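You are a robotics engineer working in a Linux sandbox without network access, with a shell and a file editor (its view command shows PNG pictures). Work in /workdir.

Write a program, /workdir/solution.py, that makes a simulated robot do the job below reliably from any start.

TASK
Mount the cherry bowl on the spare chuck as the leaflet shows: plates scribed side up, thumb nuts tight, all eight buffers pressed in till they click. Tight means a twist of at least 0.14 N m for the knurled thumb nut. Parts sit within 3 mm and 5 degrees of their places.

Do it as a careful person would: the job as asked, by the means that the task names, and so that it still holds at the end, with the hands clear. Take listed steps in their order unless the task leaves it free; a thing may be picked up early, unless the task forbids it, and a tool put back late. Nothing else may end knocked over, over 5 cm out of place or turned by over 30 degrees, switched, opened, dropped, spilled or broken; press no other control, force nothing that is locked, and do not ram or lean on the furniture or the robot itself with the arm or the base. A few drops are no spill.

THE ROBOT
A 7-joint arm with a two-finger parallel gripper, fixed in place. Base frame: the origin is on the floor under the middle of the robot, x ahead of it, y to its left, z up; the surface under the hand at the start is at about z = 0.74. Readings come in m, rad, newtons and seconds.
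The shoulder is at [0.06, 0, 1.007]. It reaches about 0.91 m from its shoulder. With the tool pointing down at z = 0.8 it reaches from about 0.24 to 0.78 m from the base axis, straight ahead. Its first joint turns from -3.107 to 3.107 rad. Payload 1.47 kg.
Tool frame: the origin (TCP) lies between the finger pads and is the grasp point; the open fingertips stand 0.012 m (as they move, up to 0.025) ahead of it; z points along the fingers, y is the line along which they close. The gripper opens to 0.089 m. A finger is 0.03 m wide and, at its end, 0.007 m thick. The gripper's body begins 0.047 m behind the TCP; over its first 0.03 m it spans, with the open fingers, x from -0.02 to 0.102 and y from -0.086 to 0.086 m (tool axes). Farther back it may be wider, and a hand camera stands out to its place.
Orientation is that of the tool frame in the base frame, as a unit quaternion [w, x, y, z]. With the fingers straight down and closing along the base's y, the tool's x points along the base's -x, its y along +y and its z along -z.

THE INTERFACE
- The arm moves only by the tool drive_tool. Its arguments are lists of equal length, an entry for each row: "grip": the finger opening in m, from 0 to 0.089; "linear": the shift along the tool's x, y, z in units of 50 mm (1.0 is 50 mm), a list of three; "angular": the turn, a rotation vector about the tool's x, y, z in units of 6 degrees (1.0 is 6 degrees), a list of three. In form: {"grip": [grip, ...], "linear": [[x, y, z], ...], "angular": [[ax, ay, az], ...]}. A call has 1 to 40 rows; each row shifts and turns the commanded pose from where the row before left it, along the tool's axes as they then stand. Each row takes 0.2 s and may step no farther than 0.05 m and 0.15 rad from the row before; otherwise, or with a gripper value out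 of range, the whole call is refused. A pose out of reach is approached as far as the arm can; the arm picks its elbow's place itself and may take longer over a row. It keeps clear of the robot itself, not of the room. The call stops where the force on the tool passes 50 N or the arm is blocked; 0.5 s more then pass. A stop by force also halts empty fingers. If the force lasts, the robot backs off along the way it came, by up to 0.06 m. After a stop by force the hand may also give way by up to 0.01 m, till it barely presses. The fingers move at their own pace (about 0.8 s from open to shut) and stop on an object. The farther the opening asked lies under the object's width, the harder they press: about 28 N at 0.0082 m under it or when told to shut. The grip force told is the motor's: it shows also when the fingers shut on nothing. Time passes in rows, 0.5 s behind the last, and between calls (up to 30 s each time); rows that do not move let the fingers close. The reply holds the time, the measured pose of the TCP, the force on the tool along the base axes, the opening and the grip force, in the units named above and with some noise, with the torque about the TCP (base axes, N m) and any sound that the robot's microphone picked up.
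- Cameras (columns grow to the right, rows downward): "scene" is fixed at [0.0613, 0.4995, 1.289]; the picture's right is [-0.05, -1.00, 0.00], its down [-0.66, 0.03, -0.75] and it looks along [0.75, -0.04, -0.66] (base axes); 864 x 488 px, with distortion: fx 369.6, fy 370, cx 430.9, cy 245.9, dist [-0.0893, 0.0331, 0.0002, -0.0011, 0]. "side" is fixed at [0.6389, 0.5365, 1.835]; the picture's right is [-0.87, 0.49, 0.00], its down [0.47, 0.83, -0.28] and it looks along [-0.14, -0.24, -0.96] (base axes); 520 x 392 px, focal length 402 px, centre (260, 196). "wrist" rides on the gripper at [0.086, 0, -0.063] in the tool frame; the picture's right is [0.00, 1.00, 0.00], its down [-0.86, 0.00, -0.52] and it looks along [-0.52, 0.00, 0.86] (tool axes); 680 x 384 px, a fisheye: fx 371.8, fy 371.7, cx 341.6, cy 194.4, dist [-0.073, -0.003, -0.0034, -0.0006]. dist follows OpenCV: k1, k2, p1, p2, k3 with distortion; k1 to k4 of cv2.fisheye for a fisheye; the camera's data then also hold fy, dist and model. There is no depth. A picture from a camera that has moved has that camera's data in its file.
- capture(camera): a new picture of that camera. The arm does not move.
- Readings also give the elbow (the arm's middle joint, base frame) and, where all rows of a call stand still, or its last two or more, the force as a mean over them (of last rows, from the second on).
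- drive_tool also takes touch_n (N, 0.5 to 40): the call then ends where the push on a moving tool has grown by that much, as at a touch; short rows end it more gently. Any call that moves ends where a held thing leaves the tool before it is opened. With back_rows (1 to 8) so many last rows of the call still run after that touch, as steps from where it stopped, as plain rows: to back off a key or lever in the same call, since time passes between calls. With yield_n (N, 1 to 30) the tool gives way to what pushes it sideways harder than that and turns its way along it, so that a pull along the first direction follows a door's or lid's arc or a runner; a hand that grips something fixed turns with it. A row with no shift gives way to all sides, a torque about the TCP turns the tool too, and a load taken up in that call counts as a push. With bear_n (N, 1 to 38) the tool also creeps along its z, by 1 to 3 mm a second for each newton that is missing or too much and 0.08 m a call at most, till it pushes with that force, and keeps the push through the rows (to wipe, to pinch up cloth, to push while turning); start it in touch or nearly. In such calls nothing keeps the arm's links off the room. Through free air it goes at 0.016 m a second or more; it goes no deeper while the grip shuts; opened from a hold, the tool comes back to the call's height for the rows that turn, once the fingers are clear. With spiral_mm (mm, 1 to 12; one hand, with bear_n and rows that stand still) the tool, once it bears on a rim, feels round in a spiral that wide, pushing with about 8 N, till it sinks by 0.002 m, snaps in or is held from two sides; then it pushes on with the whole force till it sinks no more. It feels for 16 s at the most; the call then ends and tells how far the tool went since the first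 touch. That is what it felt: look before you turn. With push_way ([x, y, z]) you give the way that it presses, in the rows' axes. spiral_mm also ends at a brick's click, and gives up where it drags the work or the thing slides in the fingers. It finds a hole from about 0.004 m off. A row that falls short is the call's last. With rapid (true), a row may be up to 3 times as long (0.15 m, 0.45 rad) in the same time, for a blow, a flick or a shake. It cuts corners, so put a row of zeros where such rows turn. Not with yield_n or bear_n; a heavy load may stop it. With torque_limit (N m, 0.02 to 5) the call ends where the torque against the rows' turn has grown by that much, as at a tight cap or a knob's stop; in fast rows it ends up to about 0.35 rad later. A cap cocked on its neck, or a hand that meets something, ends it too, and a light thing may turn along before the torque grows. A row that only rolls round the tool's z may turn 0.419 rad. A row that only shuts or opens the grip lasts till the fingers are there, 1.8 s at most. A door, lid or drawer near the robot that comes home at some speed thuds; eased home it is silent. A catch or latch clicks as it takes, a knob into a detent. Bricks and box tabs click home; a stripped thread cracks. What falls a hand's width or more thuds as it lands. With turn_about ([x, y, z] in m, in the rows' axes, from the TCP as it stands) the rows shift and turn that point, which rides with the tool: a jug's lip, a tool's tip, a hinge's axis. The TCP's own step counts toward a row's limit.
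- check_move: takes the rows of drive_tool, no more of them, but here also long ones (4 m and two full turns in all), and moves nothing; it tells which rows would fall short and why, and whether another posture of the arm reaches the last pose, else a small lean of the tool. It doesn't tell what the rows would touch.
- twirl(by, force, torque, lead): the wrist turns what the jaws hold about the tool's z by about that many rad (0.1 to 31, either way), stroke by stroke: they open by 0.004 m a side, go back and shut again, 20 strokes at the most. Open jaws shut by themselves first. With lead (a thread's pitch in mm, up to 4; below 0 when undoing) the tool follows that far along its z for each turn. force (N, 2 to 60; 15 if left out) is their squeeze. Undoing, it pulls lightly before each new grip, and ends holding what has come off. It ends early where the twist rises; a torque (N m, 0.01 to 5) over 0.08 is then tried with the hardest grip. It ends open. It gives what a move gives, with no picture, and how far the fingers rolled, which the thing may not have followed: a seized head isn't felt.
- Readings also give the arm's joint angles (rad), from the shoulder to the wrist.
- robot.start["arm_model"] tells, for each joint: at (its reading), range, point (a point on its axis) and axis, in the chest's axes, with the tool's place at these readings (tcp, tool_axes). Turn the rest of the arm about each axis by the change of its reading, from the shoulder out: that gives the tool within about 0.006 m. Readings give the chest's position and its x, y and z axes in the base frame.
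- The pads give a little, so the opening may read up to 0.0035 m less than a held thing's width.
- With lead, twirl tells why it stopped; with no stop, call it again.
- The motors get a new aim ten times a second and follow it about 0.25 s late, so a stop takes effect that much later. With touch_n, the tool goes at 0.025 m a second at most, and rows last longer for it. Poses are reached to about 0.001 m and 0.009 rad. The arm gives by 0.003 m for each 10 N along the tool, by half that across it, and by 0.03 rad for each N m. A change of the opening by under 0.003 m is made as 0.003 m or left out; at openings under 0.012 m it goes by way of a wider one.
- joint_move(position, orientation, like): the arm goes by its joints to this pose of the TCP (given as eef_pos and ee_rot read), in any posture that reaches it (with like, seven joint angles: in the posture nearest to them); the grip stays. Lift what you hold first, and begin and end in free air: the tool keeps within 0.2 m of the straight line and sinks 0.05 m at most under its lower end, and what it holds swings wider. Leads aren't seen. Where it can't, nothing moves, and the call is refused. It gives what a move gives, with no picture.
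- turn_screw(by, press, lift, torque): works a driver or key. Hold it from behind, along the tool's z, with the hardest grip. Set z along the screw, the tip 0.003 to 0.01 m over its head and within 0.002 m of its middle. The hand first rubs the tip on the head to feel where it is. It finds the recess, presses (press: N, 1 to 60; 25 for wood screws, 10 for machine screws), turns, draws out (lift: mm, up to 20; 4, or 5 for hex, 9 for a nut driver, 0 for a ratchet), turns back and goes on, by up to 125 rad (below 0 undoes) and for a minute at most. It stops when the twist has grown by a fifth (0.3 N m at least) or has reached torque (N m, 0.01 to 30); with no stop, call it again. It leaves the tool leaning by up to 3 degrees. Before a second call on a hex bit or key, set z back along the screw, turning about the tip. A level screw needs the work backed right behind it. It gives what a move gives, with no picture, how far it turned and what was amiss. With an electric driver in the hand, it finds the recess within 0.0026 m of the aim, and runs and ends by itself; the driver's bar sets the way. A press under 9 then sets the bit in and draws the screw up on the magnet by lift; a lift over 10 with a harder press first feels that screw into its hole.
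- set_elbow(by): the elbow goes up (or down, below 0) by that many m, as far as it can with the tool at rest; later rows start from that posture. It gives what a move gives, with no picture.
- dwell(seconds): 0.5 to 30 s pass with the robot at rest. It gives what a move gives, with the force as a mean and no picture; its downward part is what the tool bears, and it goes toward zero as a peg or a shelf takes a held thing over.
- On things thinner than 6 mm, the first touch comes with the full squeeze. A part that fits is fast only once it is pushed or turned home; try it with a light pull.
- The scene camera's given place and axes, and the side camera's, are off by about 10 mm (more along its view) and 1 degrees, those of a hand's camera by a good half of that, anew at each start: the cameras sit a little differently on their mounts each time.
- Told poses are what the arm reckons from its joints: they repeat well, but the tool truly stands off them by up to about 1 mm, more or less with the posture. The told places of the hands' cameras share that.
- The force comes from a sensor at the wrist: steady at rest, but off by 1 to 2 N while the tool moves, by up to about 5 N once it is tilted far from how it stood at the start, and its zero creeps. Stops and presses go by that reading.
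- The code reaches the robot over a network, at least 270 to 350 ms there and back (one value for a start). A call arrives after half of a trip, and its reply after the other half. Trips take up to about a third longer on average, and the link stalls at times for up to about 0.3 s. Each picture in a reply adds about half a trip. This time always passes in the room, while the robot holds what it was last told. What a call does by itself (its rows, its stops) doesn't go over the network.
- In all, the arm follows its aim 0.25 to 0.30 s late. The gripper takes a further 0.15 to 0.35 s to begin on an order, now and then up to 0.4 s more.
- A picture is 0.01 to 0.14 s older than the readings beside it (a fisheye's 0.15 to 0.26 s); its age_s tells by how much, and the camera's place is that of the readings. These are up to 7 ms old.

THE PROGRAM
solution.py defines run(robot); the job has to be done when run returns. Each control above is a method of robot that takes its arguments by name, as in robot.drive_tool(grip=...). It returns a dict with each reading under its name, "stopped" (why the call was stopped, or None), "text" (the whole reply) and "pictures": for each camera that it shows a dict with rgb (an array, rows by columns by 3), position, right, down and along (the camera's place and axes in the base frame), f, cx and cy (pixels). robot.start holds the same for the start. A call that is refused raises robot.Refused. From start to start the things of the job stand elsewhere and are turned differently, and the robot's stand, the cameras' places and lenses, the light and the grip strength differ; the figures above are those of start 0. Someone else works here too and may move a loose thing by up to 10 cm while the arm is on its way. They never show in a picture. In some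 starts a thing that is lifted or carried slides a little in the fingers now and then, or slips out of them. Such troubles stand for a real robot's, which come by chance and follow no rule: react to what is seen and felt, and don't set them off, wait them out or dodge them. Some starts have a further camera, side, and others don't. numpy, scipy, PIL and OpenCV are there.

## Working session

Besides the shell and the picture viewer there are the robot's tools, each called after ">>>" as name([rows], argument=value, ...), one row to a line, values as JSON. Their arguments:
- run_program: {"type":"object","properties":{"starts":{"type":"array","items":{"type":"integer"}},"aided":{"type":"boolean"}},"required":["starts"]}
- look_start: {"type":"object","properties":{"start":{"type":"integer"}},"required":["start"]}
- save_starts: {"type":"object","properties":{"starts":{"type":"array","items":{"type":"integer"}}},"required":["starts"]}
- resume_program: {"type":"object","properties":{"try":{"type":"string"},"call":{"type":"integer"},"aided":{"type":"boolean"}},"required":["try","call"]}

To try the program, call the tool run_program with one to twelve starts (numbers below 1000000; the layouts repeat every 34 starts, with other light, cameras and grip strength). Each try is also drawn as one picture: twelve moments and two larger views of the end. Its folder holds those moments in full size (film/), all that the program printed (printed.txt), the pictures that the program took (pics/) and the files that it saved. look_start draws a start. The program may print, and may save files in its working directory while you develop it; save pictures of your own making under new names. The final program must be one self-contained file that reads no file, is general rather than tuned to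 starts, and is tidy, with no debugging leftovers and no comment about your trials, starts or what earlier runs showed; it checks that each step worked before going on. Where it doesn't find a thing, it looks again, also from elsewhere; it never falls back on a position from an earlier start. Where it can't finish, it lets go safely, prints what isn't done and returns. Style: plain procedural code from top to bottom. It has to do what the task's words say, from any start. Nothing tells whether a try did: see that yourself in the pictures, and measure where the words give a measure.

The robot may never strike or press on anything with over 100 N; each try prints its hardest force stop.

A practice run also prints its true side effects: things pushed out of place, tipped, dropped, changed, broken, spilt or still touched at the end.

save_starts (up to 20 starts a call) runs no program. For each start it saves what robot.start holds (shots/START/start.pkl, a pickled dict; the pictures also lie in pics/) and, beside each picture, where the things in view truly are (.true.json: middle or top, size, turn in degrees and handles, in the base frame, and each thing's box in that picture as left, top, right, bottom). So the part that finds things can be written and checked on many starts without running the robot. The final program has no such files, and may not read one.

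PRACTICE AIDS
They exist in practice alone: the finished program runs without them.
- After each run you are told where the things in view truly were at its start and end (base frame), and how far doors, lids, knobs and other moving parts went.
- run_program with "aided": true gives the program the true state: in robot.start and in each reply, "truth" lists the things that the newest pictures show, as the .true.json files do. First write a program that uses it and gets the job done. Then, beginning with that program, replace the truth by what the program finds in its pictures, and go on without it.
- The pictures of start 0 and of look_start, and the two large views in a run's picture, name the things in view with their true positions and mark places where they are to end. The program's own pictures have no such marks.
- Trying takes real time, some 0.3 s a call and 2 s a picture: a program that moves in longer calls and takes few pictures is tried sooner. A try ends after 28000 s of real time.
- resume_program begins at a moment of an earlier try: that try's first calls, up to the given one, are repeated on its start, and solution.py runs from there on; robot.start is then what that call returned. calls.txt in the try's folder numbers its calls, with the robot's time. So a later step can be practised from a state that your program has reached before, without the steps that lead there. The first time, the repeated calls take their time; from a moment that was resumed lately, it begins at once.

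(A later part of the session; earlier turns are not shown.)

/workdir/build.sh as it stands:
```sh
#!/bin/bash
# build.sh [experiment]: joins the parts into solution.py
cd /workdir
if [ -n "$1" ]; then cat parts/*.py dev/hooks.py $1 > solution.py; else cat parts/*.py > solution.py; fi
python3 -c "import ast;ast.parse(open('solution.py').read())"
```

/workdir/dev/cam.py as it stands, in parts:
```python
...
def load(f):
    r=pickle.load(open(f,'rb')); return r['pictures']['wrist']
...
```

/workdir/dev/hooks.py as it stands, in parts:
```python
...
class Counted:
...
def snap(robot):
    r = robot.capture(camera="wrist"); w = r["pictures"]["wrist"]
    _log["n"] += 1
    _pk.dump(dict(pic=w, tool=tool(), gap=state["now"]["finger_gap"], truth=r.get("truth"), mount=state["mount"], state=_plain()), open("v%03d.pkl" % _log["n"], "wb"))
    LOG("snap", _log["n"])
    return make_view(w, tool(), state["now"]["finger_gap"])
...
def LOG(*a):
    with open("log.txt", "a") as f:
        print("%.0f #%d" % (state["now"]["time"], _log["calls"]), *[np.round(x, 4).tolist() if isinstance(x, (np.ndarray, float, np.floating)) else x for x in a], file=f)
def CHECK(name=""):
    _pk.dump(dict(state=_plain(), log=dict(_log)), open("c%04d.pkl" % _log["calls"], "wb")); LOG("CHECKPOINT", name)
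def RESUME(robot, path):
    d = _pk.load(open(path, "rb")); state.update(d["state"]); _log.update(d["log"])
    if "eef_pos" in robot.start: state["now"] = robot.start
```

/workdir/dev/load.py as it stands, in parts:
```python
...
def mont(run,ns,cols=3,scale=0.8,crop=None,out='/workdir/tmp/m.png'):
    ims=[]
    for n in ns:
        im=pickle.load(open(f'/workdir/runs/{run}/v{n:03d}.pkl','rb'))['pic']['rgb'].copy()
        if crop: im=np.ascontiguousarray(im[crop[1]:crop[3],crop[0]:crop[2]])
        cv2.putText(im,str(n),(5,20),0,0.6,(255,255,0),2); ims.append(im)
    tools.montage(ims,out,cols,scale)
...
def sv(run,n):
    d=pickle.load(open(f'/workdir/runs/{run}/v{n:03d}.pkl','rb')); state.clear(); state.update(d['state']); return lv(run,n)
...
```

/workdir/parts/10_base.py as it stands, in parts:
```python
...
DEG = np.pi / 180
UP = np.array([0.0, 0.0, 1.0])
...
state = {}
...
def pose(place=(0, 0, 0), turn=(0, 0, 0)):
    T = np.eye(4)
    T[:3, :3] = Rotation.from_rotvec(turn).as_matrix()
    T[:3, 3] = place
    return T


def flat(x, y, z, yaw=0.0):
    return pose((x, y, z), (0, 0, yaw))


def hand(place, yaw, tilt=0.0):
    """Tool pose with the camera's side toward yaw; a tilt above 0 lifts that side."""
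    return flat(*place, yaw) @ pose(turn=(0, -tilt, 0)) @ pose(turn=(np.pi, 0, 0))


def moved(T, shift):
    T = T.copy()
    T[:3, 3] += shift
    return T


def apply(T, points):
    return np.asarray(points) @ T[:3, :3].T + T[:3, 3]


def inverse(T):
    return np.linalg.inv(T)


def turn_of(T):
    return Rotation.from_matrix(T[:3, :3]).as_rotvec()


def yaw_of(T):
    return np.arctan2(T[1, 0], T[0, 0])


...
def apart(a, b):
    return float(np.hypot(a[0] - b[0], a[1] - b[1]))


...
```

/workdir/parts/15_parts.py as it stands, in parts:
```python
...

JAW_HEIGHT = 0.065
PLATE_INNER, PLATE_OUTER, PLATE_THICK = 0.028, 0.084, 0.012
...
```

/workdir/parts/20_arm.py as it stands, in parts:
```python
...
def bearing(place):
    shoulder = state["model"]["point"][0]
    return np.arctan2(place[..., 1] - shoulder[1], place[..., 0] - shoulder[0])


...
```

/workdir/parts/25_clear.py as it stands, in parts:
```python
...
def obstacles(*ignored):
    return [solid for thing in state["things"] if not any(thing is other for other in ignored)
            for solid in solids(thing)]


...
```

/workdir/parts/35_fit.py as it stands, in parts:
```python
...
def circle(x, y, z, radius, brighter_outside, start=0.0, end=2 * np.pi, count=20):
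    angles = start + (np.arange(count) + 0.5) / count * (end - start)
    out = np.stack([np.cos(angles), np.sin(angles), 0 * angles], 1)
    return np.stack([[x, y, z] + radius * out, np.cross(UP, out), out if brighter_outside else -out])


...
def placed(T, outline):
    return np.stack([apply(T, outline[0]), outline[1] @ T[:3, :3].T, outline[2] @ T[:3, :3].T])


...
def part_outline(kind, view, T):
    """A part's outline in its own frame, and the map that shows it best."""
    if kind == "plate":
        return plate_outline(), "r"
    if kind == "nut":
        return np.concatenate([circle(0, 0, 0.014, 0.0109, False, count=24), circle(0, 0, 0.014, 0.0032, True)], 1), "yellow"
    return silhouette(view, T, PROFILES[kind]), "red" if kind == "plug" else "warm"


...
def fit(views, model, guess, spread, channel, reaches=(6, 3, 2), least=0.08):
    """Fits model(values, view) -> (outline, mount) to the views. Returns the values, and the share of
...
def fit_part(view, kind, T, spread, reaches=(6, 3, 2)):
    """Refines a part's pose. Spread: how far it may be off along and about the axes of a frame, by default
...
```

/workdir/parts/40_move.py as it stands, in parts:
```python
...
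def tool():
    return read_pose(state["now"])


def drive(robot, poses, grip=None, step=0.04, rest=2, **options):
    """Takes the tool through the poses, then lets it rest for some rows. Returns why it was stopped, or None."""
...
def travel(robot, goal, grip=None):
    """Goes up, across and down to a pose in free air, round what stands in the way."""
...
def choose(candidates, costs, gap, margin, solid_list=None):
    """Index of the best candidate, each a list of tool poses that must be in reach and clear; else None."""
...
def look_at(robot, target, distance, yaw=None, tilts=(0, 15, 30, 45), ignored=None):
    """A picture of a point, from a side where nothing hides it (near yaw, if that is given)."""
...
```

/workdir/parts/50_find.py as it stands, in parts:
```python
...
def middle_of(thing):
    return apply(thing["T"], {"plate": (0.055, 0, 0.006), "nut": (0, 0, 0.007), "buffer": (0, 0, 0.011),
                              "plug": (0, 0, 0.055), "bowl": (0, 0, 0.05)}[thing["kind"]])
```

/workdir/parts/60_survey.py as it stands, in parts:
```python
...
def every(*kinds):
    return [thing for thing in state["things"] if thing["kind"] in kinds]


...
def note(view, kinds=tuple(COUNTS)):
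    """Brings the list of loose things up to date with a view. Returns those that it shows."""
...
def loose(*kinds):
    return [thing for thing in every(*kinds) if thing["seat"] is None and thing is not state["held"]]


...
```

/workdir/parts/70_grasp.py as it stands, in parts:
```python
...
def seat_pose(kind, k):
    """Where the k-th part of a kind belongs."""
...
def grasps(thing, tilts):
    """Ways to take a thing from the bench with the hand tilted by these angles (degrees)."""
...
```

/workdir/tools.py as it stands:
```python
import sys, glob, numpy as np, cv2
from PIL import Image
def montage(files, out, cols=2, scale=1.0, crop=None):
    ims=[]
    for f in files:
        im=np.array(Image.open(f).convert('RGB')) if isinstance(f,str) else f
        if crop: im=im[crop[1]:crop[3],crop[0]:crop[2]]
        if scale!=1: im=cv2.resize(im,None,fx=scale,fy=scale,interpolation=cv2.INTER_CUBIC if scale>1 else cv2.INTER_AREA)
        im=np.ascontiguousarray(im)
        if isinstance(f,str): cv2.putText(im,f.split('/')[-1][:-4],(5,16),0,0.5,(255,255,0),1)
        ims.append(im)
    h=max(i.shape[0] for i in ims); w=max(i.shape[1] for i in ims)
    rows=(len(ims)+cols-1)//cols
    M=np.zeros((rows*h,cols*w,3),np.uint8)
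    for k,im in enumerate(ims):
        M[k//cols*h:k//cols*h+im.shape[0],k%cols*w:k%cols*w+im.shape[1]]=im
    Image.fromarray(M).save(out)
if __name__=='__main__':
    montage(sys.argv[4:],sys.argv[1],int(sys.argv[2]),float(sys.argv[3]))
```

```bash
cd /workdir && sed -n '/surveyed/,$p' $(ls -d runs/* | tail -1)/log.txt | cut -c1-330
```

```text
129 #35 CHECKPOINT surveyed
129 #36    drive 22  [0.4956, 0.467, 0.9237] F [0.0, 0.1, 0.1] M [-0.01, 0.01, 0.0] gap 0.0888 0.1 q [0.8, 0.4, 0.2, 1.8, -0.8, 0.7, 1.3] 
135 #37    drive 22  [0.4036, 0.3647, 0.8432] F [0.3, -0.2, 0.1] M [0.03, 0.05, 0.03] gap 0.0888 0.0 q [0.8, 0.2, 0.1, 2.3, -1.0, 0.5, 1.7] 
140 #38 snap 17
140 #38 plan 2 0.0
140 #39    drive 19  [0.4449, 0.3641, 0.7975] F [0.2, 0.0, -0.1] M [0.0, 0.03, 0.0] gap 0.074 0.0 q [0.6, 0.4, 0.1, 2.0, -0.1, 0.7, 2.2] 
146 #40 snap 18
146 #40 refit [-0.2457, 0.8485, -0.001] 0.681
146 #41    drive 1  [0.4461, 0.3647, 0.7746] F [0.0, 0.1, -0.1] M [0.0, 0.01, 0.01] gap 0.074 0.1 q [0.7, 0.5, 0.1, 2.0, -0.1, 0.7, 2.2] 
148 #42    drive 3 {'touch_n': 4} [0.4446, 0.3635, 0.7617] F [0.1, -0.1, -0.1] M [0.02, 0.03, 0.01] gap 0.074 0.1 q [0.7, 0.5, 0.1, 2.0, -0.1, 0.6, 2.2] 
150 #43    drive 1  [0.4446, 0.3633, 0.7623] F [-0.1, -0.2, -0.1] M [0.07, 0.01, 0.01] gap 0.0612 27.7 q [0.7, 0.5, 0.1, 2.0, -0.1, 0.6, 2.2] 
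152 #44    drive 2  [0.4446, 0.3633, 0.7623] F [-0.2, -0.3, 0.1] M [0.04, 0.0, 0.01] gap 0.0612 27.7 q [0.7, 0.5, 0.1, 2.0, -0.1, 0.6, 2.2] 
154 #45    drive 3  [0.4442, 0.3639, 0.8017] F [-0.1, 0.0, -1.5] M [0.0, -0.01, 0.01] gap 0.0612 27.8 q [0.7, 0.4, 0.1, 2.0, -0.1, 0.7, 2.2] 
155 #46 snap 19
155 #46 in hand [1.3163, -0.4932, -0.6848] [-0.9442, 0.7999, -0.5132] 0.7327
155 #47    drive 22  [0.4524, 0.2103, 0.8591] F [0.1, -0.2, -1.6] M [0.04, 0.03, 0.01] gap 0.0612 27.4 q [0.5, 0.1, 0.0, 2.3, -0.0, 0.8, 2.1] 
161 #48 snap 20
161 #48 in hand [0.0713, -0.2476, -0.4508] [-0.1489, -0.2443, 0.0308] 0.69
161 #49    drive 3  [0.4525, 0.2111, 0.8536] F [0.0, 0.2, -1.6] M [-0.02, 0.01, 0.02] gap 0.0612 27.8 q [0.5, 0.1, 0.0, 2.3, -0.0, 0.8, 2.1] 
163 #50    drive 3  [0.4525, 0.2111, 0.8542] F [-0.1, 0.1, -1.5] M [-0.02, 0.0, 0.02] gap 0.0612 27.6 q [0.5, 0.1, 0.0, 2.3, -0.0, 0.8, 2.1] 
165 #51    drive 3  [0.4516, 0.2112, 0.8538] F [-0.1, 0.2, -1.6] M [-0.03, 0.0, 0.01] gap 0.0612 27.5 q [0.5, 0.1, 0.0, 2.3, -0.0, 0.8, 2.1] 
166 #52    drive 3  [0.4524, 0.21, 0.8542] F [-0.1, 0.0, -1.8] M [0.0, -0.01, 0.01] gap 0.0612 27.7 q [0.5, 0.1, 0.0, 2.3, -0.0, 0.8, 2.1] 
168 #52 CHECKPOINT above
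168 #53    drive 3 {'touch_n': 4} [0.4522, 0.2117, 0.8339] F [-0.1, 0.7, -0.7] M [0.0, 0.03, 0.01] gap 0.0612 27.4 q [0.5, 0.1, 0.0, 2.3, -0.0, 0.7, 2.1] ["stopped in row 2: the force on the tool changed by as much as was asked; the commanded pose now lies on the row's line, as far along as the tool got"]
170 #53 left [-0.0484, 0.9232, 4.9153]
170 #54 snap 21
170 #55    drive 5 {'bear_n': 10, 'spiral_mm': 3} [0.4516, 0.2127, 0.8275] F [-1.6, 0.2, 8.7] M [-0.13, 0.21, 0.01] gap 0.0612 28.0 q [0.5, 0.1, 0.0, 2.3, -0.0, 0.7, 2.1] ['the tool went since the first touch: [-0.0009, 0.0007, -0.0011]']
188 #55 left [-0.6484, 1.9232, -1.4847]
188 #56    drive 1  [0.4515, 0.2125, 0.8274] F [-0.1, -0.1, -0.1] M [0.03, 0.0, 0.02] gap 0.0744 0.0 q [0.5, 0.1, 0.0, 2.3, -0.0, 0.7, 2.1] 
191 #57    drive 4  [0.4501, 0.2114, 0.8721] F [0.2, 0.1, 0.0] M [0.0, 0.04, 0.01] gap 0.0744 0.1 q [0.5, 0.1, 0.0, 2.3, -0.0, 0.8, 2.1] 
192 #58 snap 22
192 #58 seated [0.567, -0.3955, 1.0135] [-0.6648, 1.0468, -0.3265] 0.6724
192 #58 CHECKPOINT plate
192 #59    drive 22  [0.4417, 0.4061, 0.8791] F [-0.1, -0.1, 0.1] M [0.02, -0.01, 0.02] gap 0.0884 0.0 q [0.8, 0.5, 0.1, 1.7, -0.3, 1.2, 2.2] 
200 #60    drive 22  [0.3504, 0.5541, 0.8423] F [-0.2, -0.4, 0.2] M [0.06, -0.02, 0.04] gap 0.0884 0.1 q [1.2, 0.9, 0.1, 1.1, -0.6, 1.4, 2.2] 
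206 #61 snap 23
206 #61 plan 1 0.0
206 #62    drive 28  [0.3812, 0.5237, 0.7975] F [-0.1, 0.0, 0.0] M [0.01, -0.01, 0.01] gap 0.0744 0.0 q [0.5, 0.8, 0.6, 1.6, -0.5, 1.0, -0.1] 
214 #63 snap 24
214 #63 refit [-0.1294, 0.1569, -0.0032] 0.7845
214 #64    drive 1  [0.3813, 0.5245, 0.7756] F [-0.2, 0.6, 0.2] M [-0.06, -0.01, 0.03] gap 0.0744 0.1 q [0.6, 0.8, 0.6, 1.6, -0.6, 0.9, -0.0] 
216 #65    drive 3 {'touch_n': 4} [0.3807, 0.5234, 0.7609] F [0.0, 0.0, 0.1] M [0.0, 0.01, 0.01] gap 0.0744 0.1 q [0.6, 0.8, 0.6, 1.6, -0.6, 0.9, -0.0] 
217 #66    drive 1  [0.3809, 0.5233, 0.7612] F [-0.2, -0.3, 0.0] M [0.0, -0.05, 0.03] gap 0.0612 27.7 q [0.6, 0.8, 0.6, 1.6, -0.6, 0.9, -0.0] 
220 #67    drive 2  [0.3809, 0.5233, 0.7612] F [-0.1, -0.4, -0.1] M [0.03, -0.01, 0.02] gap 0.0612 27.7 q [0.6, 0.8, 0.6, 1.6, -0.6, 0.9, -0.0] 
221 #68    drive 4  [0.3813, 0.523, 0.8017] F [0.1, 0.0, -1.3] M [0.01, 0.02, 0.02] gap 0.0612 27.7 q [0.5, 0.8, 0.6, 1.6, -0.5, 1.0, -0.1] 
223 #69 snap 25
223 #69 in hand [0.2899, 2.298, -0.6593] [1.0843, 0.6383, -0.5813] 0.7475
223 #70    drive 29  [0.5052, 0.2658, 0.8566] F [0.0, 0.1, -1.4] M [-0.01, 0.0, 0.02] gap 0.0612 27.5 q [0.1, 0.3, 0.4, 2.0, -0.2, 0.8, 0.7] 
230 #71 snap 26
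230 #71 in hand [0.0308, 0.0789, 0.1619] [0.1304, 0.3781, -0.0008] 0.6735
230 #72    drive 3  [0.506, 0.266, 0.8533] F [0.0, 0.1, -1.4] M [-0.01, 0.02, 0.02] gap 0.0612 27.4 q [0.2, 0.3, 0.4, 2.0, -0.2, 0.8, 0.6] 
232 #73    drive 3  [0.5061, 0.265, 0.8527] F [-0.1, 0.2, -1.7] M [-0.03, 0.0, 0.03] gap 0.0612 27.9 q [0.1, 0.3, 0.4, 2.0, -0.2, 0.8, 0.7] 
234 #74    drive 3  [0.506, 0.2655, 0.8523] F [0.0, 0.2, -1.5] M [-0.03, 0.01, 0.01] gap 0.0612 27.5 q [0.1, 0.3, 0.4, 2.0, -0.2, 0.8, 0.6] 
235 #75    drive 3  [0.506, 0.2654, 0.8523] F [-0.3, 0.1, -1.7] M [-0.01, -0.03, 0.01] gap 0.0612 26.7 q [0.1, 0.3, 0.4, 2.0, -0.2, 0.8, 0.6] 
237 #75 CHECKPOINT above
237 #76    drive 3 {'touch_n': 4} [0.5049, 0.2656, 0.8326] F [0.0, 0.3, -1.7] M [-0.04, 0.01, 0.03] gap 0.0612 27.2 q [0.2, 0.3, 0.4, 2.0, -0.2, 0.8, 0.7] ["stopped in row 2: the force on the tool changed by as much as was asked; the commanded pose now lies on the row's line, as far along as the tool got"]
239 #76 left [-0.942, 0.1878, 4.9298]
239 #77 snap 27
239 #78    drive 5 {'bear_n': 10, 'spiral_mm': 3} [0.5051, 0.2658, 0.827] F [-1.2, -0.5, 0.8] M [0.03, -0.03, -0.01] gap 0.0612 27.4 q [0.2, 0.4, 0.4, 2.0, -0.2, 0.8, 0.7] ['the tool went since the first touch: [0.0002, 0.0001, -0.0006]', 'stopped in row 5: it sank and bears again, or is held from two sides; the commanded pose i
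252 #78 left [-0.742, 0.3878, -0.6702]
252 #79    drive 1  [0.5052, 0.2658, 0.8271] F [-0.1, 0.1, 0.1] M [-0.01, -0.01, 0.02] gap 0.0744 0.0 q [0.2, 0.4, 0.4, 2.0, -0.2, 0.8, 0.7] 
253 #80    drive 4  [0.5058, 0.2665, 0.8764] F [-0.2, 0.0, -0.1] M [0.0, -0.02, 0.02] gap 0.0744 0.1 q [0.2, 0.3, 0.4, 2.0, -0.2, 0.9, 0.6] 
255 #81 snap 28
255 #81 seated [0.0065, -1.2595, 0.4793] [0.1547, -0.0072, 0.7534] 0.7241
255 #81 CHECKPOINT plate
```

```bash
cd /workdir && python3 - <<'E'
exec(open('/workdir/dev/load.py').read())
mont('008_start0',[18,19,20,22,26,28],3,0.9)
E
```

```text
(no output)
```

View /workdir/tmp/m.png

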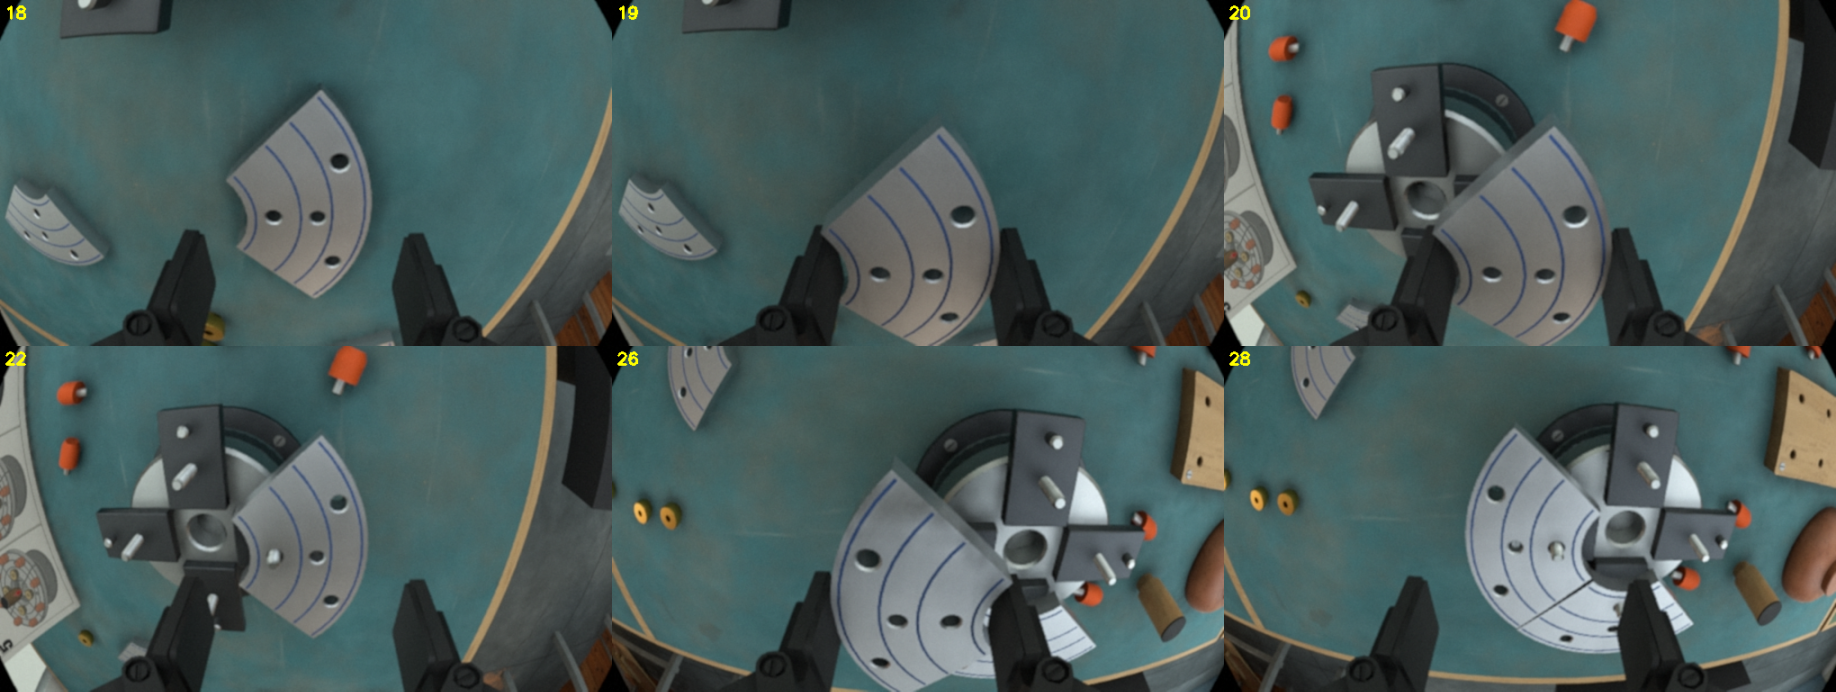

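```bash
cd /workdir && sed -i 's/^JAW_HEIGHT = 0.065/JAW_HEIGHT = 0.066/' parts/15_parts.py && cat > dev/e4.py <<'E'
def run(robot):
    robot = Counted(robot)
    try:
        RESUME(robot, "/workdir/runs/008_start0/c0081.pkl")
        every("chuck")[0]["T"][2, 3] = 0.806
        for s in (2, 1):
            thing = min(loose("nut"), key=lambda t: apart(middle_of(t), (0, 0)))
            note(look_at(robot, middle_of(thing), 0.2, ignored=thing))
            options = grasps(thing, [0])
            S = seat_pose("nut", s)
            cands = [[g["tool"], moved(g["tool"], (S - thing["T"])[:3, 3])] for g in options]
            g = options[choose(cands, [g["cost"] for g in options], 0.036, 0.001, obstacles(thing))]
            rel = inverse(thing["T"]) @ g["tool"]
            travel(robot, moved(g["tool"], 0.035 * UP), g["opening"])
            T, sc = fit_part(snap(robot), "nut", thing["T"], (0.002, 0.002, 1e-5, 1e-4, 1e-4, 1e-4))
            LOG("refit", (T - thing["T"])[:3, 3] * 1000, sc); thing["T"] = T
            G = T @ rel
            drive(robot, [G], touch_n=4)
            drive(robot, [], grip=0, rest=1)
            thing["in_hand"] = inverse(tool()) @ T; state["held"] = thing
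            drive(robot, [moved(tool(), 0.04 * UP)])
            def measure():
                T0 = tool() @ thing["in_hand"]
                T, sc = fit_part(snap(robot), "nut", T0, (0.002, 0.002, 0.001, 0.01, 0.01, 1e-4))
                LOG("in hand", (inverse(tool()) @ T)[:3, 3] * 1000, turn_of(inverse(T0) @ T) / DEG, sc)
                thing["in_hand"] = inverse(tool()) @ T
            measure()
            yaw = bearing(S[:3, 3])
            def goal():
                H = hand((0, 0, 0), yaw); return moved(H, S[:3, 3] - (H @ thing["in_hand"])[:3, 3])
            travel(robot, moved(goal(), 0.02 * UP))
            measure()
            G = goal()
            CHECK("above")
            drive(robot, [moved(G, -0.002 * UP)], touch_n=3, step=0.003)
            LOG("left", (tool() - G)[:3, 3] * 1000)
            snap(robot)
            if s == 1:
                drive(robot, [], rest=5, bear_n=4, yield_n=1)
                LOG("left", (tool() - G)[:3, 3] * 1000)
            for k in range(3):
                state["now"] = robot.twirl(by=20, force=15, torque=0.2, lead=1.0)
                LOG("left", (tool() - G)[:3, 3] * 1000, yaw_of(tool()))
                snap(robot)
                if state["now"]["stopped"]: break
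            thing.update(T=S, seat=s); state["held"] = None
            drive(robot, [moved(tool(), 0.05 * UP)], grip=0.04)
            T, sc = fit_part(snap(robot), "nut", S, (0.0003, 0.0003, 0.004, 1e-4, 1e-4, 1e-4))
            LOG("seated", (inverse(S) @ T)[:3, 3] * 1000, turn_of(inverse(S) @ T) / DEG, sc)
            CHECK("nut")
    except Exception:
        print(_tb.format_exc()[-600:])
E
./build.sh dev/e4.py
```

```text
(no output)
```

>>> resume_program(try="runs/008_start0", call=81)

```text
start 0: the program ran to its end; ended at 376 s after 33 calls; force stops 0; side effects: none; picture: runs/009_start0/film.png
truly, at the start (base frame, m): quarter plate middle [0.447, 0.365, 0.746], turned -171.0 degrees; quarter plate middle [0.621, 0.415, 0.746], turned 91.0 degrees; quarter plate middle [0.382, 0.524, 0.746], turned 170.0 degrees; quarter plate middle [0.616, 0.629, 0.746], turned -44.0 degrees; padded support plug middle [0.429, 0.058, 0.775], turned 59.0 degrees; upturned cherry bowl middle [0.442, -0.078, 0.769], turned -168.0 degrees; knurled thumb nut middle [0.493, 0.477, 0.747], turned 128.0 degrees; knurled thumb nut middle [0.725, 0.403, 0.747], turned 126.0 degrees; knurled thumb nut middle [0.498, 0.523, 0.747], turned 138.0 degrees; knurled thumb nut middle [0.522, 0.593, 0.747], turned -39.0 degrees; rubber buffer middle [0.494, 0.096, 0.749], turned -119.0 degrees; rubber buffer middle [0.642, 0.176, 0.749], turned -118.0 degrees; rubber buffer middle [0.626, 0.124, 0.749], turned -9.0 degrees; rubber buffer middle [0.662, 0.026, 0.749], turned -27.0 degrees; rubber buffer middle [0.428, 0.13, 0.749], turned -111.0 degrees; rubber buffer middle [0.586, -0.204, 0.749], turned -140.0 degrees
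truly, at the end (base frame, m): quarter plate middle [0.452, 0.213, 0.812], turned 180.0 degrees; quarter plate middle [0.621, 0.415, 0.746], turned 91.0 degrees; quarter plate middle [0.505, 0.265, 0.812], turned 91.0 degrees; quarter plate middle [0.616, 0.629, 0.746], turned -44.0 degrees; padded support plug middle [0.429, 0.058, 0.775], turned 59.0 degrees; upturned cherry bowl middle [0.442, -0.078, 0.769], turned -168.0 degrees; knurled thumb nut middle [0.504, 0.214, 0.801], turned 2.0 degrees; knurled thumb nut middle [0.725, 0.403, 0.747], turned 126.0 degrees; knurled thumb nut middle [0.541, 0.505, 0.751], turned 73.0 degrees; knurled thumb nut middle [0.522, 0.593, 0.747], turned -39.0 degrees; rubber buffer middle [0.494, 0.096, 0.749], turned -119.0 degrees; rubber buffer middle [0.642, 0.176, 0.749], turned -118.0 degrees; rubber buffer middle [0.626, 0.124, 0.749], turned -9.0 degrees; rubber buffer middle [0.662, 0.026, 0.749], turned -27.0 degrees; rubber buffer middle [0.428, 0.13, 0.749], turned -111.0 degrees; rubber buffer middle [0.586, -0.204, 0.749], turned -140.0 degrees
```

```bash
cd /workdir && ls runs | tail -2; cat $(ls -d runs/* | tail -1)/log.txt | cut -c1-420
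```

```text
008_start0
009_start0
256 #82    drive 35  [0.4779, 0.4684, 0.8449] F [0.1, 0.0, 0.1] M [-0.01, 0.02, 0.03] gap 0.0884 0.1 q [0.5, 0.6, 0.4, 1.8, -0.5, 0.7, 0.7] 
264 #83 snap 29
264 #84    drive 21  [0.4935, 0.4779, 0.8036] F [-0.1, 0.1, -0.1] M [-0.02, -0.01, 0.02] gap 0.0364 0.0 q [0.5, 0.8, 0.5, 1.4, -0.4, 1.0, 0.3] 
271 #85 snap 30
271 #85 refit [-0.4163, -0.0814, -0.0009] 0.6591
271 #86    drive 3 {'touch_n': 4} [0.4939, 0.477, 0.7681] F [0.0, 0.1, -0.1] M [-0.02, 0.01, 0.03] gap 0.0364 0.0 q [0.5, 0.9, 0.5, 1.4, -0.4, 1.0, 0.3] 
275 #87    drive 1  [0.4939, 0.477, 0.7682] F [-0.2, -0.1, 0.1] M [0.01, -0.02, 0.03] gap 0.0216 27.9 q [0.5, 0.9, 0.5, 1.4, -0.4, 1.0, 0.3] 
276 #88    drive 4  [0.493, 0.4765, 0.8082] F [-0.2, -0.1, -0.1] M [0.02, -0.03, 0.03] gap 0.0216 27.9 q [0.5, 0.8, 0.5, 1.4, -0.4, 1.0, 0.3] 
278 #89 snap 31
278 #89 in hand [-2.0746, 0.0706, 30.1202] [0.2196, -0.1722, -0.0] 0.9722
278 #90    drive 38  [0.4667, 0.2138, 0.8677] F [-0.2, 0.0, -0.1] M [0.01, -0.03, 0.02] gap 0.0216 26.8 q [0.1, 0.1, 0.4, 2.2, -0.1, 0.8, 0.0] 
287 #91 snap 32
287 #91 in hand [-2.4894, -0.0319, 30.5035] [0.0321, 0.2159, -0.001] 1.0
287 #91 CHECKPOINT above
287 #92    drive 10 {'touch_n': 3} [0.4681, 0.2138, 0.8541] F [-0.3, 0.2, 0.6] M [-0.02, -0.04, 0.02] gap 0.0216 27.3 q [0.1, 0.1, 0.4, 2.2, -0.1, 0.8, 0.1] ["stopped in row 8: the force on the tool changed by as much as was asked; the commanded pose now lies on the row's line, as far along as the tool got"]
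290 #92 left [0.7548, 0.2433, 5.5965]
290 #93 snap 33
290 #94    twirl 0 {'by': 20, 'force': 15, 'torque': 0.2, 'lead': 1.0} [0.4676, 0.2136, 0.8516] F [-0.5, 0.2, 0.2] M [-0.03, -0.06, 0.03] gap 0.0 23.1 q [0.1, 0.1, 0.4, 2.2, -0.1, 0.8, -0.5] ['fingers rolled: 2.618', 'strokes: 2', 'stopped: the grip shut on nothing']
311 #94 left [0.2548, 0.0433, 3.0965] 1.0016
311 #95 snap 34
311 #96    drive 4  [0.4676, 0.2137, 0.9013] F [-0.2, 0.4, 0.2] M [-0.05, -0.03, 0.02] gap 0.04 0.0 q [0.1, 0.1, 0.4, 2.2, -0.0, 0.9, -0.5] 
314 #97 snap 35
314 #97 seated [-0.0993, -0.0701, -1.9676] [0.0, -0.0, 0.0] 0.1136
314 #97 CHECKPOINT nut
314 #98    drive 38  [0.4924, 0.5072, 0.8451] F [-0.1, 0.1, 0.2] M [0.0, -0.01, 0.03] gap 0.0884 0.0 q [0.5, 0.7, 0.5, 1.6, -0.2, 0.7, -0.4] 
324 #99 snap 36
324 #100    drive 24  [0.4987, 0.5228, 0.803] F [-0.2, 0.2, 0.1] M [-0.03, -0.02, 0.03] gap 0.0356 0.0 q [0.7, 1.0, 0.4, 1.1, -0.3, 1.1, -0.3] 
331 #101 snap 37
331 #101 refit [-0.3691, 0.4385, -0.0009] 0.7045
331 #102    drive 3 {'touch_n': 4} [0.4987, 0.5235, 0.7683] F [-0.3, 0.1, 0.0] M [-0.01, -0.04, 0.03] gap 0.0356 0.1 q [0.7, 1.0, 0.3, 1.1, -0.3, 1.1, -0.3] 
335 #103    drive 1  [0.4987, 0.5236, 0.7684] F [-0.4, 0.3, 0.2] M [-0.02, -0.08, 0.03] gap 0.022 28.0 q [0.7, 1.0, 0.3, 1.1, -0.3, 1.1, -0.3] 
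336 #104    drive 3  [0.4984, 0.5235, 0.8089] F [-0.4, 0.3, -0.1] M [-0.03, -0.05, 0.03] gap 0.022 27.8 q [0.7, 1.0, 0.4, 1.1, -0.3, 1.1, -0.3] 
338 #105 snap 38
338 #105 in hand [-3.0366, 0.1115, 30.8158] [-0.1384, 0.3515, -0.0] 0.9444
338 #106    drive 36  [0.5086, 0.2542, 0.8687] F [-0.2, 0.0, -0.2] M [0.01, -0.02, 0.03] gap 0.022 28.0 q [0.3, 0.3, 0.2, 2.0, -0.1, 0.9, 0.0] 
347 #107 snap 39
347 #107 in hand [-3.3402, 0.0521, 31.2853] [0.4874, -0.0922, 0.0028] 1.0
347 #107 CHECKPOINT above
347 #108    drive 10 {'touch_n': 3} [0.5084, 0.2534, 0.8544] F [-0.5, 0.3, 0.7] M [-0.06, -0.02, 0.03] gap 0.022 27.8 q [0.3, 0.3, 0.2, 2.0, -0.1, 0.8, 0.1] ["stopped in row 8: the force on the tool changed by as much as was asked; the commanded pose now lies on the row's line, as far along as the tool got"]
350 #108 left [0.3496, -0.6769, 5.1147]
350 #109 snap 40
350 #110    drive 5 {'bear_n': 4, 'yield_n': 1} [0.5087, 0.2538, 0.8544] F [0.1, -0.3, 3.4] M [-0.04, -0.04, 0.03] gap 0.022 27.7 q [0.3, 0.3, 0.2, 2.0, -0.1, 0.8, 0.1] 
352 #110 left [0.6496, -0.2769, 5.1147]
352 #111    twirl 0 {'by': 20, 'force': 15, 'torque': 0.2, 'lead': 1.0} [0.5035, 0.2586, 0.8533] F [-1.3, 2.2, 0.2] M [0.04, 0.06, 0.02] gap 0.014 27.8 q [0.3, 0.3, 0.3, 2.0, -0.1, 0.8, -0.3] ['fingers rolled: 2.793', 'strokes: 2', 'stopped: the grip shut on nothing']
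373 #111 left [-4.5504, 4.5231, 4.0147] 0.8584
373 #112 snap 41
373 #113    drive 4  [0.5038, 0.2587, 0.9041] F [-0.1, 0.2, -0.2] M [-0.02, 0.0, 0.03] gap 0.0396 0.0 q [0.3, 0.2, 0.3, 2.0, -0.1, 1.0, -0.3] 
375 #114 snap 42
375 #114 seated [0.0642, 0.0652, -0.8488] [-0.0, 0.0, 0.0] 0.0909
375 #114 CHECKPOINT nut
```

```bash
cd /workdir && python3 - <<'E'
exec(open('/workdir/dev/load.py').read())
ims=[]
for n in (30,31,32,33,34,40):
    v=sv('009_start0',n); ims.append(cv2.resize(v['rgb'][150:384,220:460],None,fx=2.4,fy=2.4,interpolation=cv2.INTER_CUBIC))
tools.montage(ims,'tmp/m.png',3,1)
E
```

```text
(no output)
```

View /workdir/tmp/m.png

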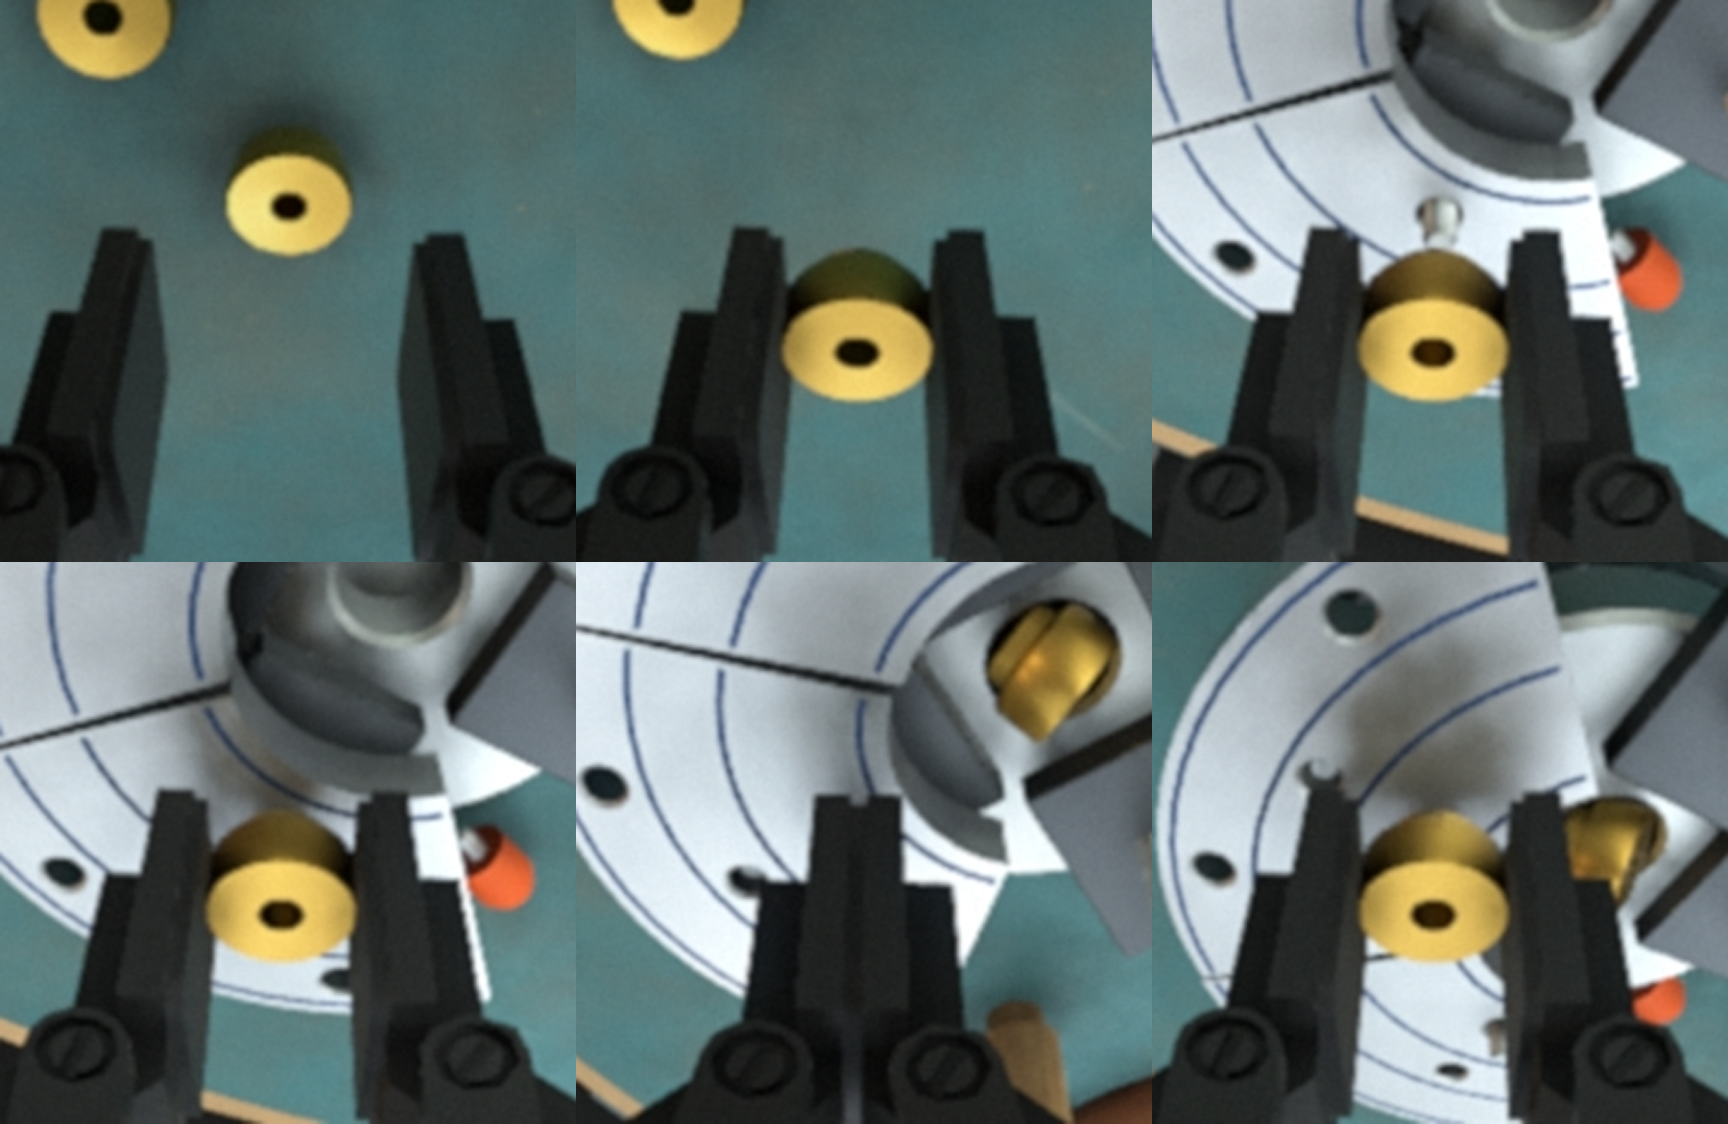

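```bash
cd /workdir && python3 - <<'E'
exec(open('/workdir/dev/load.py').read())
for n,zh in ((30,None),(31,0.0282),(32,0.0282),(37,None),(38,0.0284),(39,0.0284)):
    v=sv('009_start0',n)
    if zh is None:
        th=min(every('nut'),key=lambda t:apart(t['T'][:3,3],v['tool'][:3,3])); T=th['T']
    else: T=flat(*apply(v['tool'],(0,0,zh)))
    for ch in ('yellow','r'):
        def model(x,_): return placed(T@pose((x[0],x[1],0)),np.concatenate([circle(0,0,0.014,x[2],False,count=32),circle(0,0,0.014,x[3],True)],1)),None
        x,sc=fit([v],model,[0,0,0.0109,0.0032],[0.002,0.002,0.002,0.002],ch)
        print(n,ch,apply(inverse(v['tool'])@T,(x[0],x[1],0))*1000,x[2:]*1000,round(sc,2))
E
```

```text
30 yellow [-0.4622  0.8168 63.596 ] [10.7415  2.7128] 1.0
30 r [-0.5142  0.8026 63.5959] [10.6818  2.9018] 1.0
31 yellow [-0.1181  0.0806 28.2004] [10.6701  2.9226] 1.0
31 r [-0.1346  0.0895 28.2004] [10.6841  3.0099] 1.0
32 yellow [-0.0843  0.0818 28.2002] [10.6549  3.0545] 1.0
32 r [-0.1286  0.0944 28.2004] [10.7032  3.0462] 0.95
37 yellow [ 0.2718 -0.9134 62.9999] [10.6886  2.8017] 1.0
37 r [ 0.2386 -0.881  62.9999] [10.639   2.9492] 1.0
38 yellow [-0.4565  0.1341 28.3994] [10.6707  2.8996] 1.0
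38 r [-0.4841  0.1315 28.3994] [10.6966  2.9912] 0.98
39 yellow [-0.3288  0.1775 28.4011] [10.5664  3.0947] 1.0
39 r [-0.3869  0.1342 28.4011] [10.6939  3.0746] 0.8
```

```bash
cd /workdir && sed -i 's/circle(0, 0, 0.014, 0.0109, False, count=24), circle(0, 0, 0.014, 0.0032, True)/circle(0, 0, 0.014, 0.01068, False, count=24), circle(0, 0, 0.014, 0.003, True)/' parts/35_fit.py && sed -i 's/(0.002, 0.002, 0.001, 0.01, 0.01, 1e-4)/(0.002, 0.002, 1e-5, 1e-4, 1e-4, 1e-4)/' dev/e4.py && ./build.sh dev/e4.py
```

```text
(no output)
```

>>> resume_program(try="runs/008_start0", call=81)

```text
start 0: the program ran to its end; ended at 649 s after 41 calls; force stops 0; side effects: none; picture: runs/010_start0/film.png
truly, at the start (base frame, m): quarter plate middle [0.447, 0.365, 0.746], turned -171.0 degrees; quarter plate middle [0.621, 0.415, 0.746], turned 91.0 degrees; quarter plate middle [0.382, 0.524, 0.746], turned 170.0 degrees; quarter plate middle [0.616, 0.629, 0.746], turned -44.0 degrees; padded support plug middle [0.429, 0.058, 0.775], turned 59.0 degrees; upturned cherry bowl middle [0.442, -0.078, 0.769], turned -168.0 degrees; knurled thumb nut middle [0.493, 0.477, 0.747], turned 128.0 degrees; knurled thumb nut middle [0.725, 0.403, 0.747], turned 126.0 degrees; knurled thumb nut middle [0.498, 0.523, 0.747], turned 138.0 degrees; knurled thumb nut middle [0.522, 0.593, 0.747], turned -39.0 degrees; rubber buffer middle [0.494, 0.096, 0.749], turned -119.0 degrees; rubber buffer middle [0.642, 0.176, 0.749], turned -118.0 degrees; rubber buffer middle [0.626, 0.124, 0.749], turned -9.0 degrees; rubber buffer middle [0.662, 0.026, 0.749], turned -27.0 degrees; rubber buffer middle [0.428, 0.13, 0.749], turned -111.0 degrees; rubber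 buffer middle [0.586, -0.204, 0.749], turned -140.0 degrees
truly, at the end (base frame, m): quarter plate middle [0.452, 0.213, 0.812], turned 179.0 degrees; quarter plate middle [0.621, 0.415, 0.746], turned 91.0 degrees; quarter plate middle [0.505, 0.265, 0.812], turned 91.0 degrees; quarter plate middle [0.616, 0.629, 0.746], turned -44.0 degrees; padded support plug middle [0.429, 0.058, 0.775], turned 59.0 degrees; upturned cherry bowl middle [0.442, -0.078, 0.769], turned -168.0 degrees; knurled thumb nut middle [0.465, 0.212, 0.825], turned 102.0 degrees; knurled thumb nut middle [0.725, 0.403, 0.747], turned 126.0 degrees; knurled thumb nut middle [0.505, 0.252, 0.825], turned 41.0 degrees; knurled thumb nut middle [0.522, 0.593, 0.747], turned -39.0 degrees; rubber buffer middle [0.494, 0.096, 0.749], turned -119.0 degrees; rubber buffer middle [0.642, 0.176, 0.749], turned -118.0 degrees; rubber buffer middle [0.626, 0.124, 0.749], turned -9.0 degrees; rubber buffer middle [0.662, 0.026, 0.749], turned -27.0 degrees; rubber buffer middle [0.428, 0.13, 0.749], turned -111.0 degrees; rubber buffer middle [0.586, -0.204, 0.749], turned -140.0 degrees
```

```bash
cd /workdir && cat $(ls -d runs/* | tail -1)/log.txt | grep -E "in hand|left|twirl|bear|seated|CHECK" | cut -c1-420
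```

```text
278 #89 in hand [0.2176, 0.0627, 27.9999] [0.0001, -0.0001, -0.0] 1.0
287 #91 in hand [0.2232, 0.0999, 28.0001] [0.0001, -0.0001, 0.0] 1.0
287 #91 CHECKPOINT above
290 #92 left [-0.3816, -0.2138, 6.0999]
290 #94    twirl 0 {'by': 20, 'force': 15, 'torque': 0.2, 'lead': 1.0} [0.4653, 0.2128, 0.85] F [-0.2, 0.2, 0.1] M [-0.01, -0.02, 0.03] gap 0.0324 0.0 q [0.4, 0.1, 0.1, 2.3, -0.0, 0.7, 2.6] ['fingers rolled: 18.326', 'strokes: 7']
353 #94 left [0.4184, 0.3862, 3.9999] -2.1499
353 #96    twirl 0 {'by': 20, 'force': 15, 'torque': 0.2, 'lead': 1.0} [0.4647, 0.2119, 0.8469] F [-0.5, 0.0, 0.3] M [0.01, -0.07, 0.03] gap 0.0324 0.1 q [0.4, 0.1, 0.1, 2.3, -0.0, 0.7, 2.7] ['fingers rolled: 15.708', 'strokes: 6']
414 #96 left [-0.1816, -0.5138, 0.8999] -2.1561
414 #98    twirl 0 {'by': 20, 'force': 15, 'torque': 0.2, 'lead': 1.0} [0.4648, 0.213, 0.8471] F [-0.3, -0.1, -0.1] M [0.02, -0.04, 0.02] gap 0.0324 0.1 q [0.2, 0.1, 0.3, 2.3, -0.1, 0.7, -0.9] ['fingers rolled: 3.595', 'strokes: 4', 'stopped: the twist at the wrist rose to the torque asked for']
448 #98 left [-0.0816, 0.5862, 1.0999] 1.4718
450 #101 seated [0.1577, 1.1484, -1.8069] [-0.0001, 0.0, -0.0] 0.9091
450 #101 CHECKPOINT nut
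474 #109 in hand [-0.5457, 0.071, 28.0983] [-0.0001, -0.0, -0.0] 1.0
483 #111 in hand [-0.4751, 0.094, 28.0986] [0.0001, 0.0, -0.0] 1.0
483 #111 CHECKPOINT above
486 #112 left [-0.0373, -0.0003, 6.1014]
486 #114    drive 5 {'bear_n': 4, 'yield_n': 1} [0.5055, 0.2527, 0.8521] F [-1.8, -1.0, 3.9] M [-0.08, 0.01, 0.05] gap 0.0212 27.3 q [0.5, 0.3, 0.0, 2.0, -0.0, 0.8, 0.0] 
489 #114 left [-0.0373, -0.0003, 6.0014]
489 #115    twirl 0 {'by': 20, 'force': 15, 'torque': 0.2, 'lead': 1.0} [0.506, 0.253, 0.8488] F [-0.2, 0.4, -0.2] M [-0.05, -0.02, 0.03] gap 0.0324 0.1 q [0.7, 0.3, -0.2, 2.0, 0.1, 0.8, 2.7] ['fingers rolled: 18.5', 'strokes: 7']
551 #115 left [0.4627, 0.2997, 2.7014] -2.2814
551 #117    twirl 0 {'by': 20, 'force': 15, 'torque': 0.2, 'lead': 1.0} [0.5047, 0.2522, 0.8468] F [0.0, 0.3, -0.2] M [-0.03, 0.0, 0.04] gap 0.0324 0.1 q [0.7, 0.3, -0.1, 2.1, 0.1, 0.8, 2.8] ['fingers rolled: 15.708', 'strokes: 6']
612 #117 left [-0.8373, -0.5003, 0.7014] -2.284
612 #119    twirl 0 {'by': 20, 'force': 15, 'torque': 0.2, 'lead': 1.0} [0.5052, 0.2524, 0.8464] F [-0.2, 0.1, -0.2] M [-0.01, -0.02, 0.03] gap 0.0324 0.1 q [0.3, 0.3, 0.2, 2.1, -0.1, 0.8, 0.1] ['fingers rolled: 3.194', 'strokes: 4', 'stopped: the twist at the wrist rose to the torque asked for']
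646 #119 left [-0.3373, -0.3003, 0.3014] 0.4375
648 #122 seated [-0.1843, 0.107, -0.1042] [-0.0001, -0.0, -0.0] 0.9318
648 #122 CHECKPOINT nut
```

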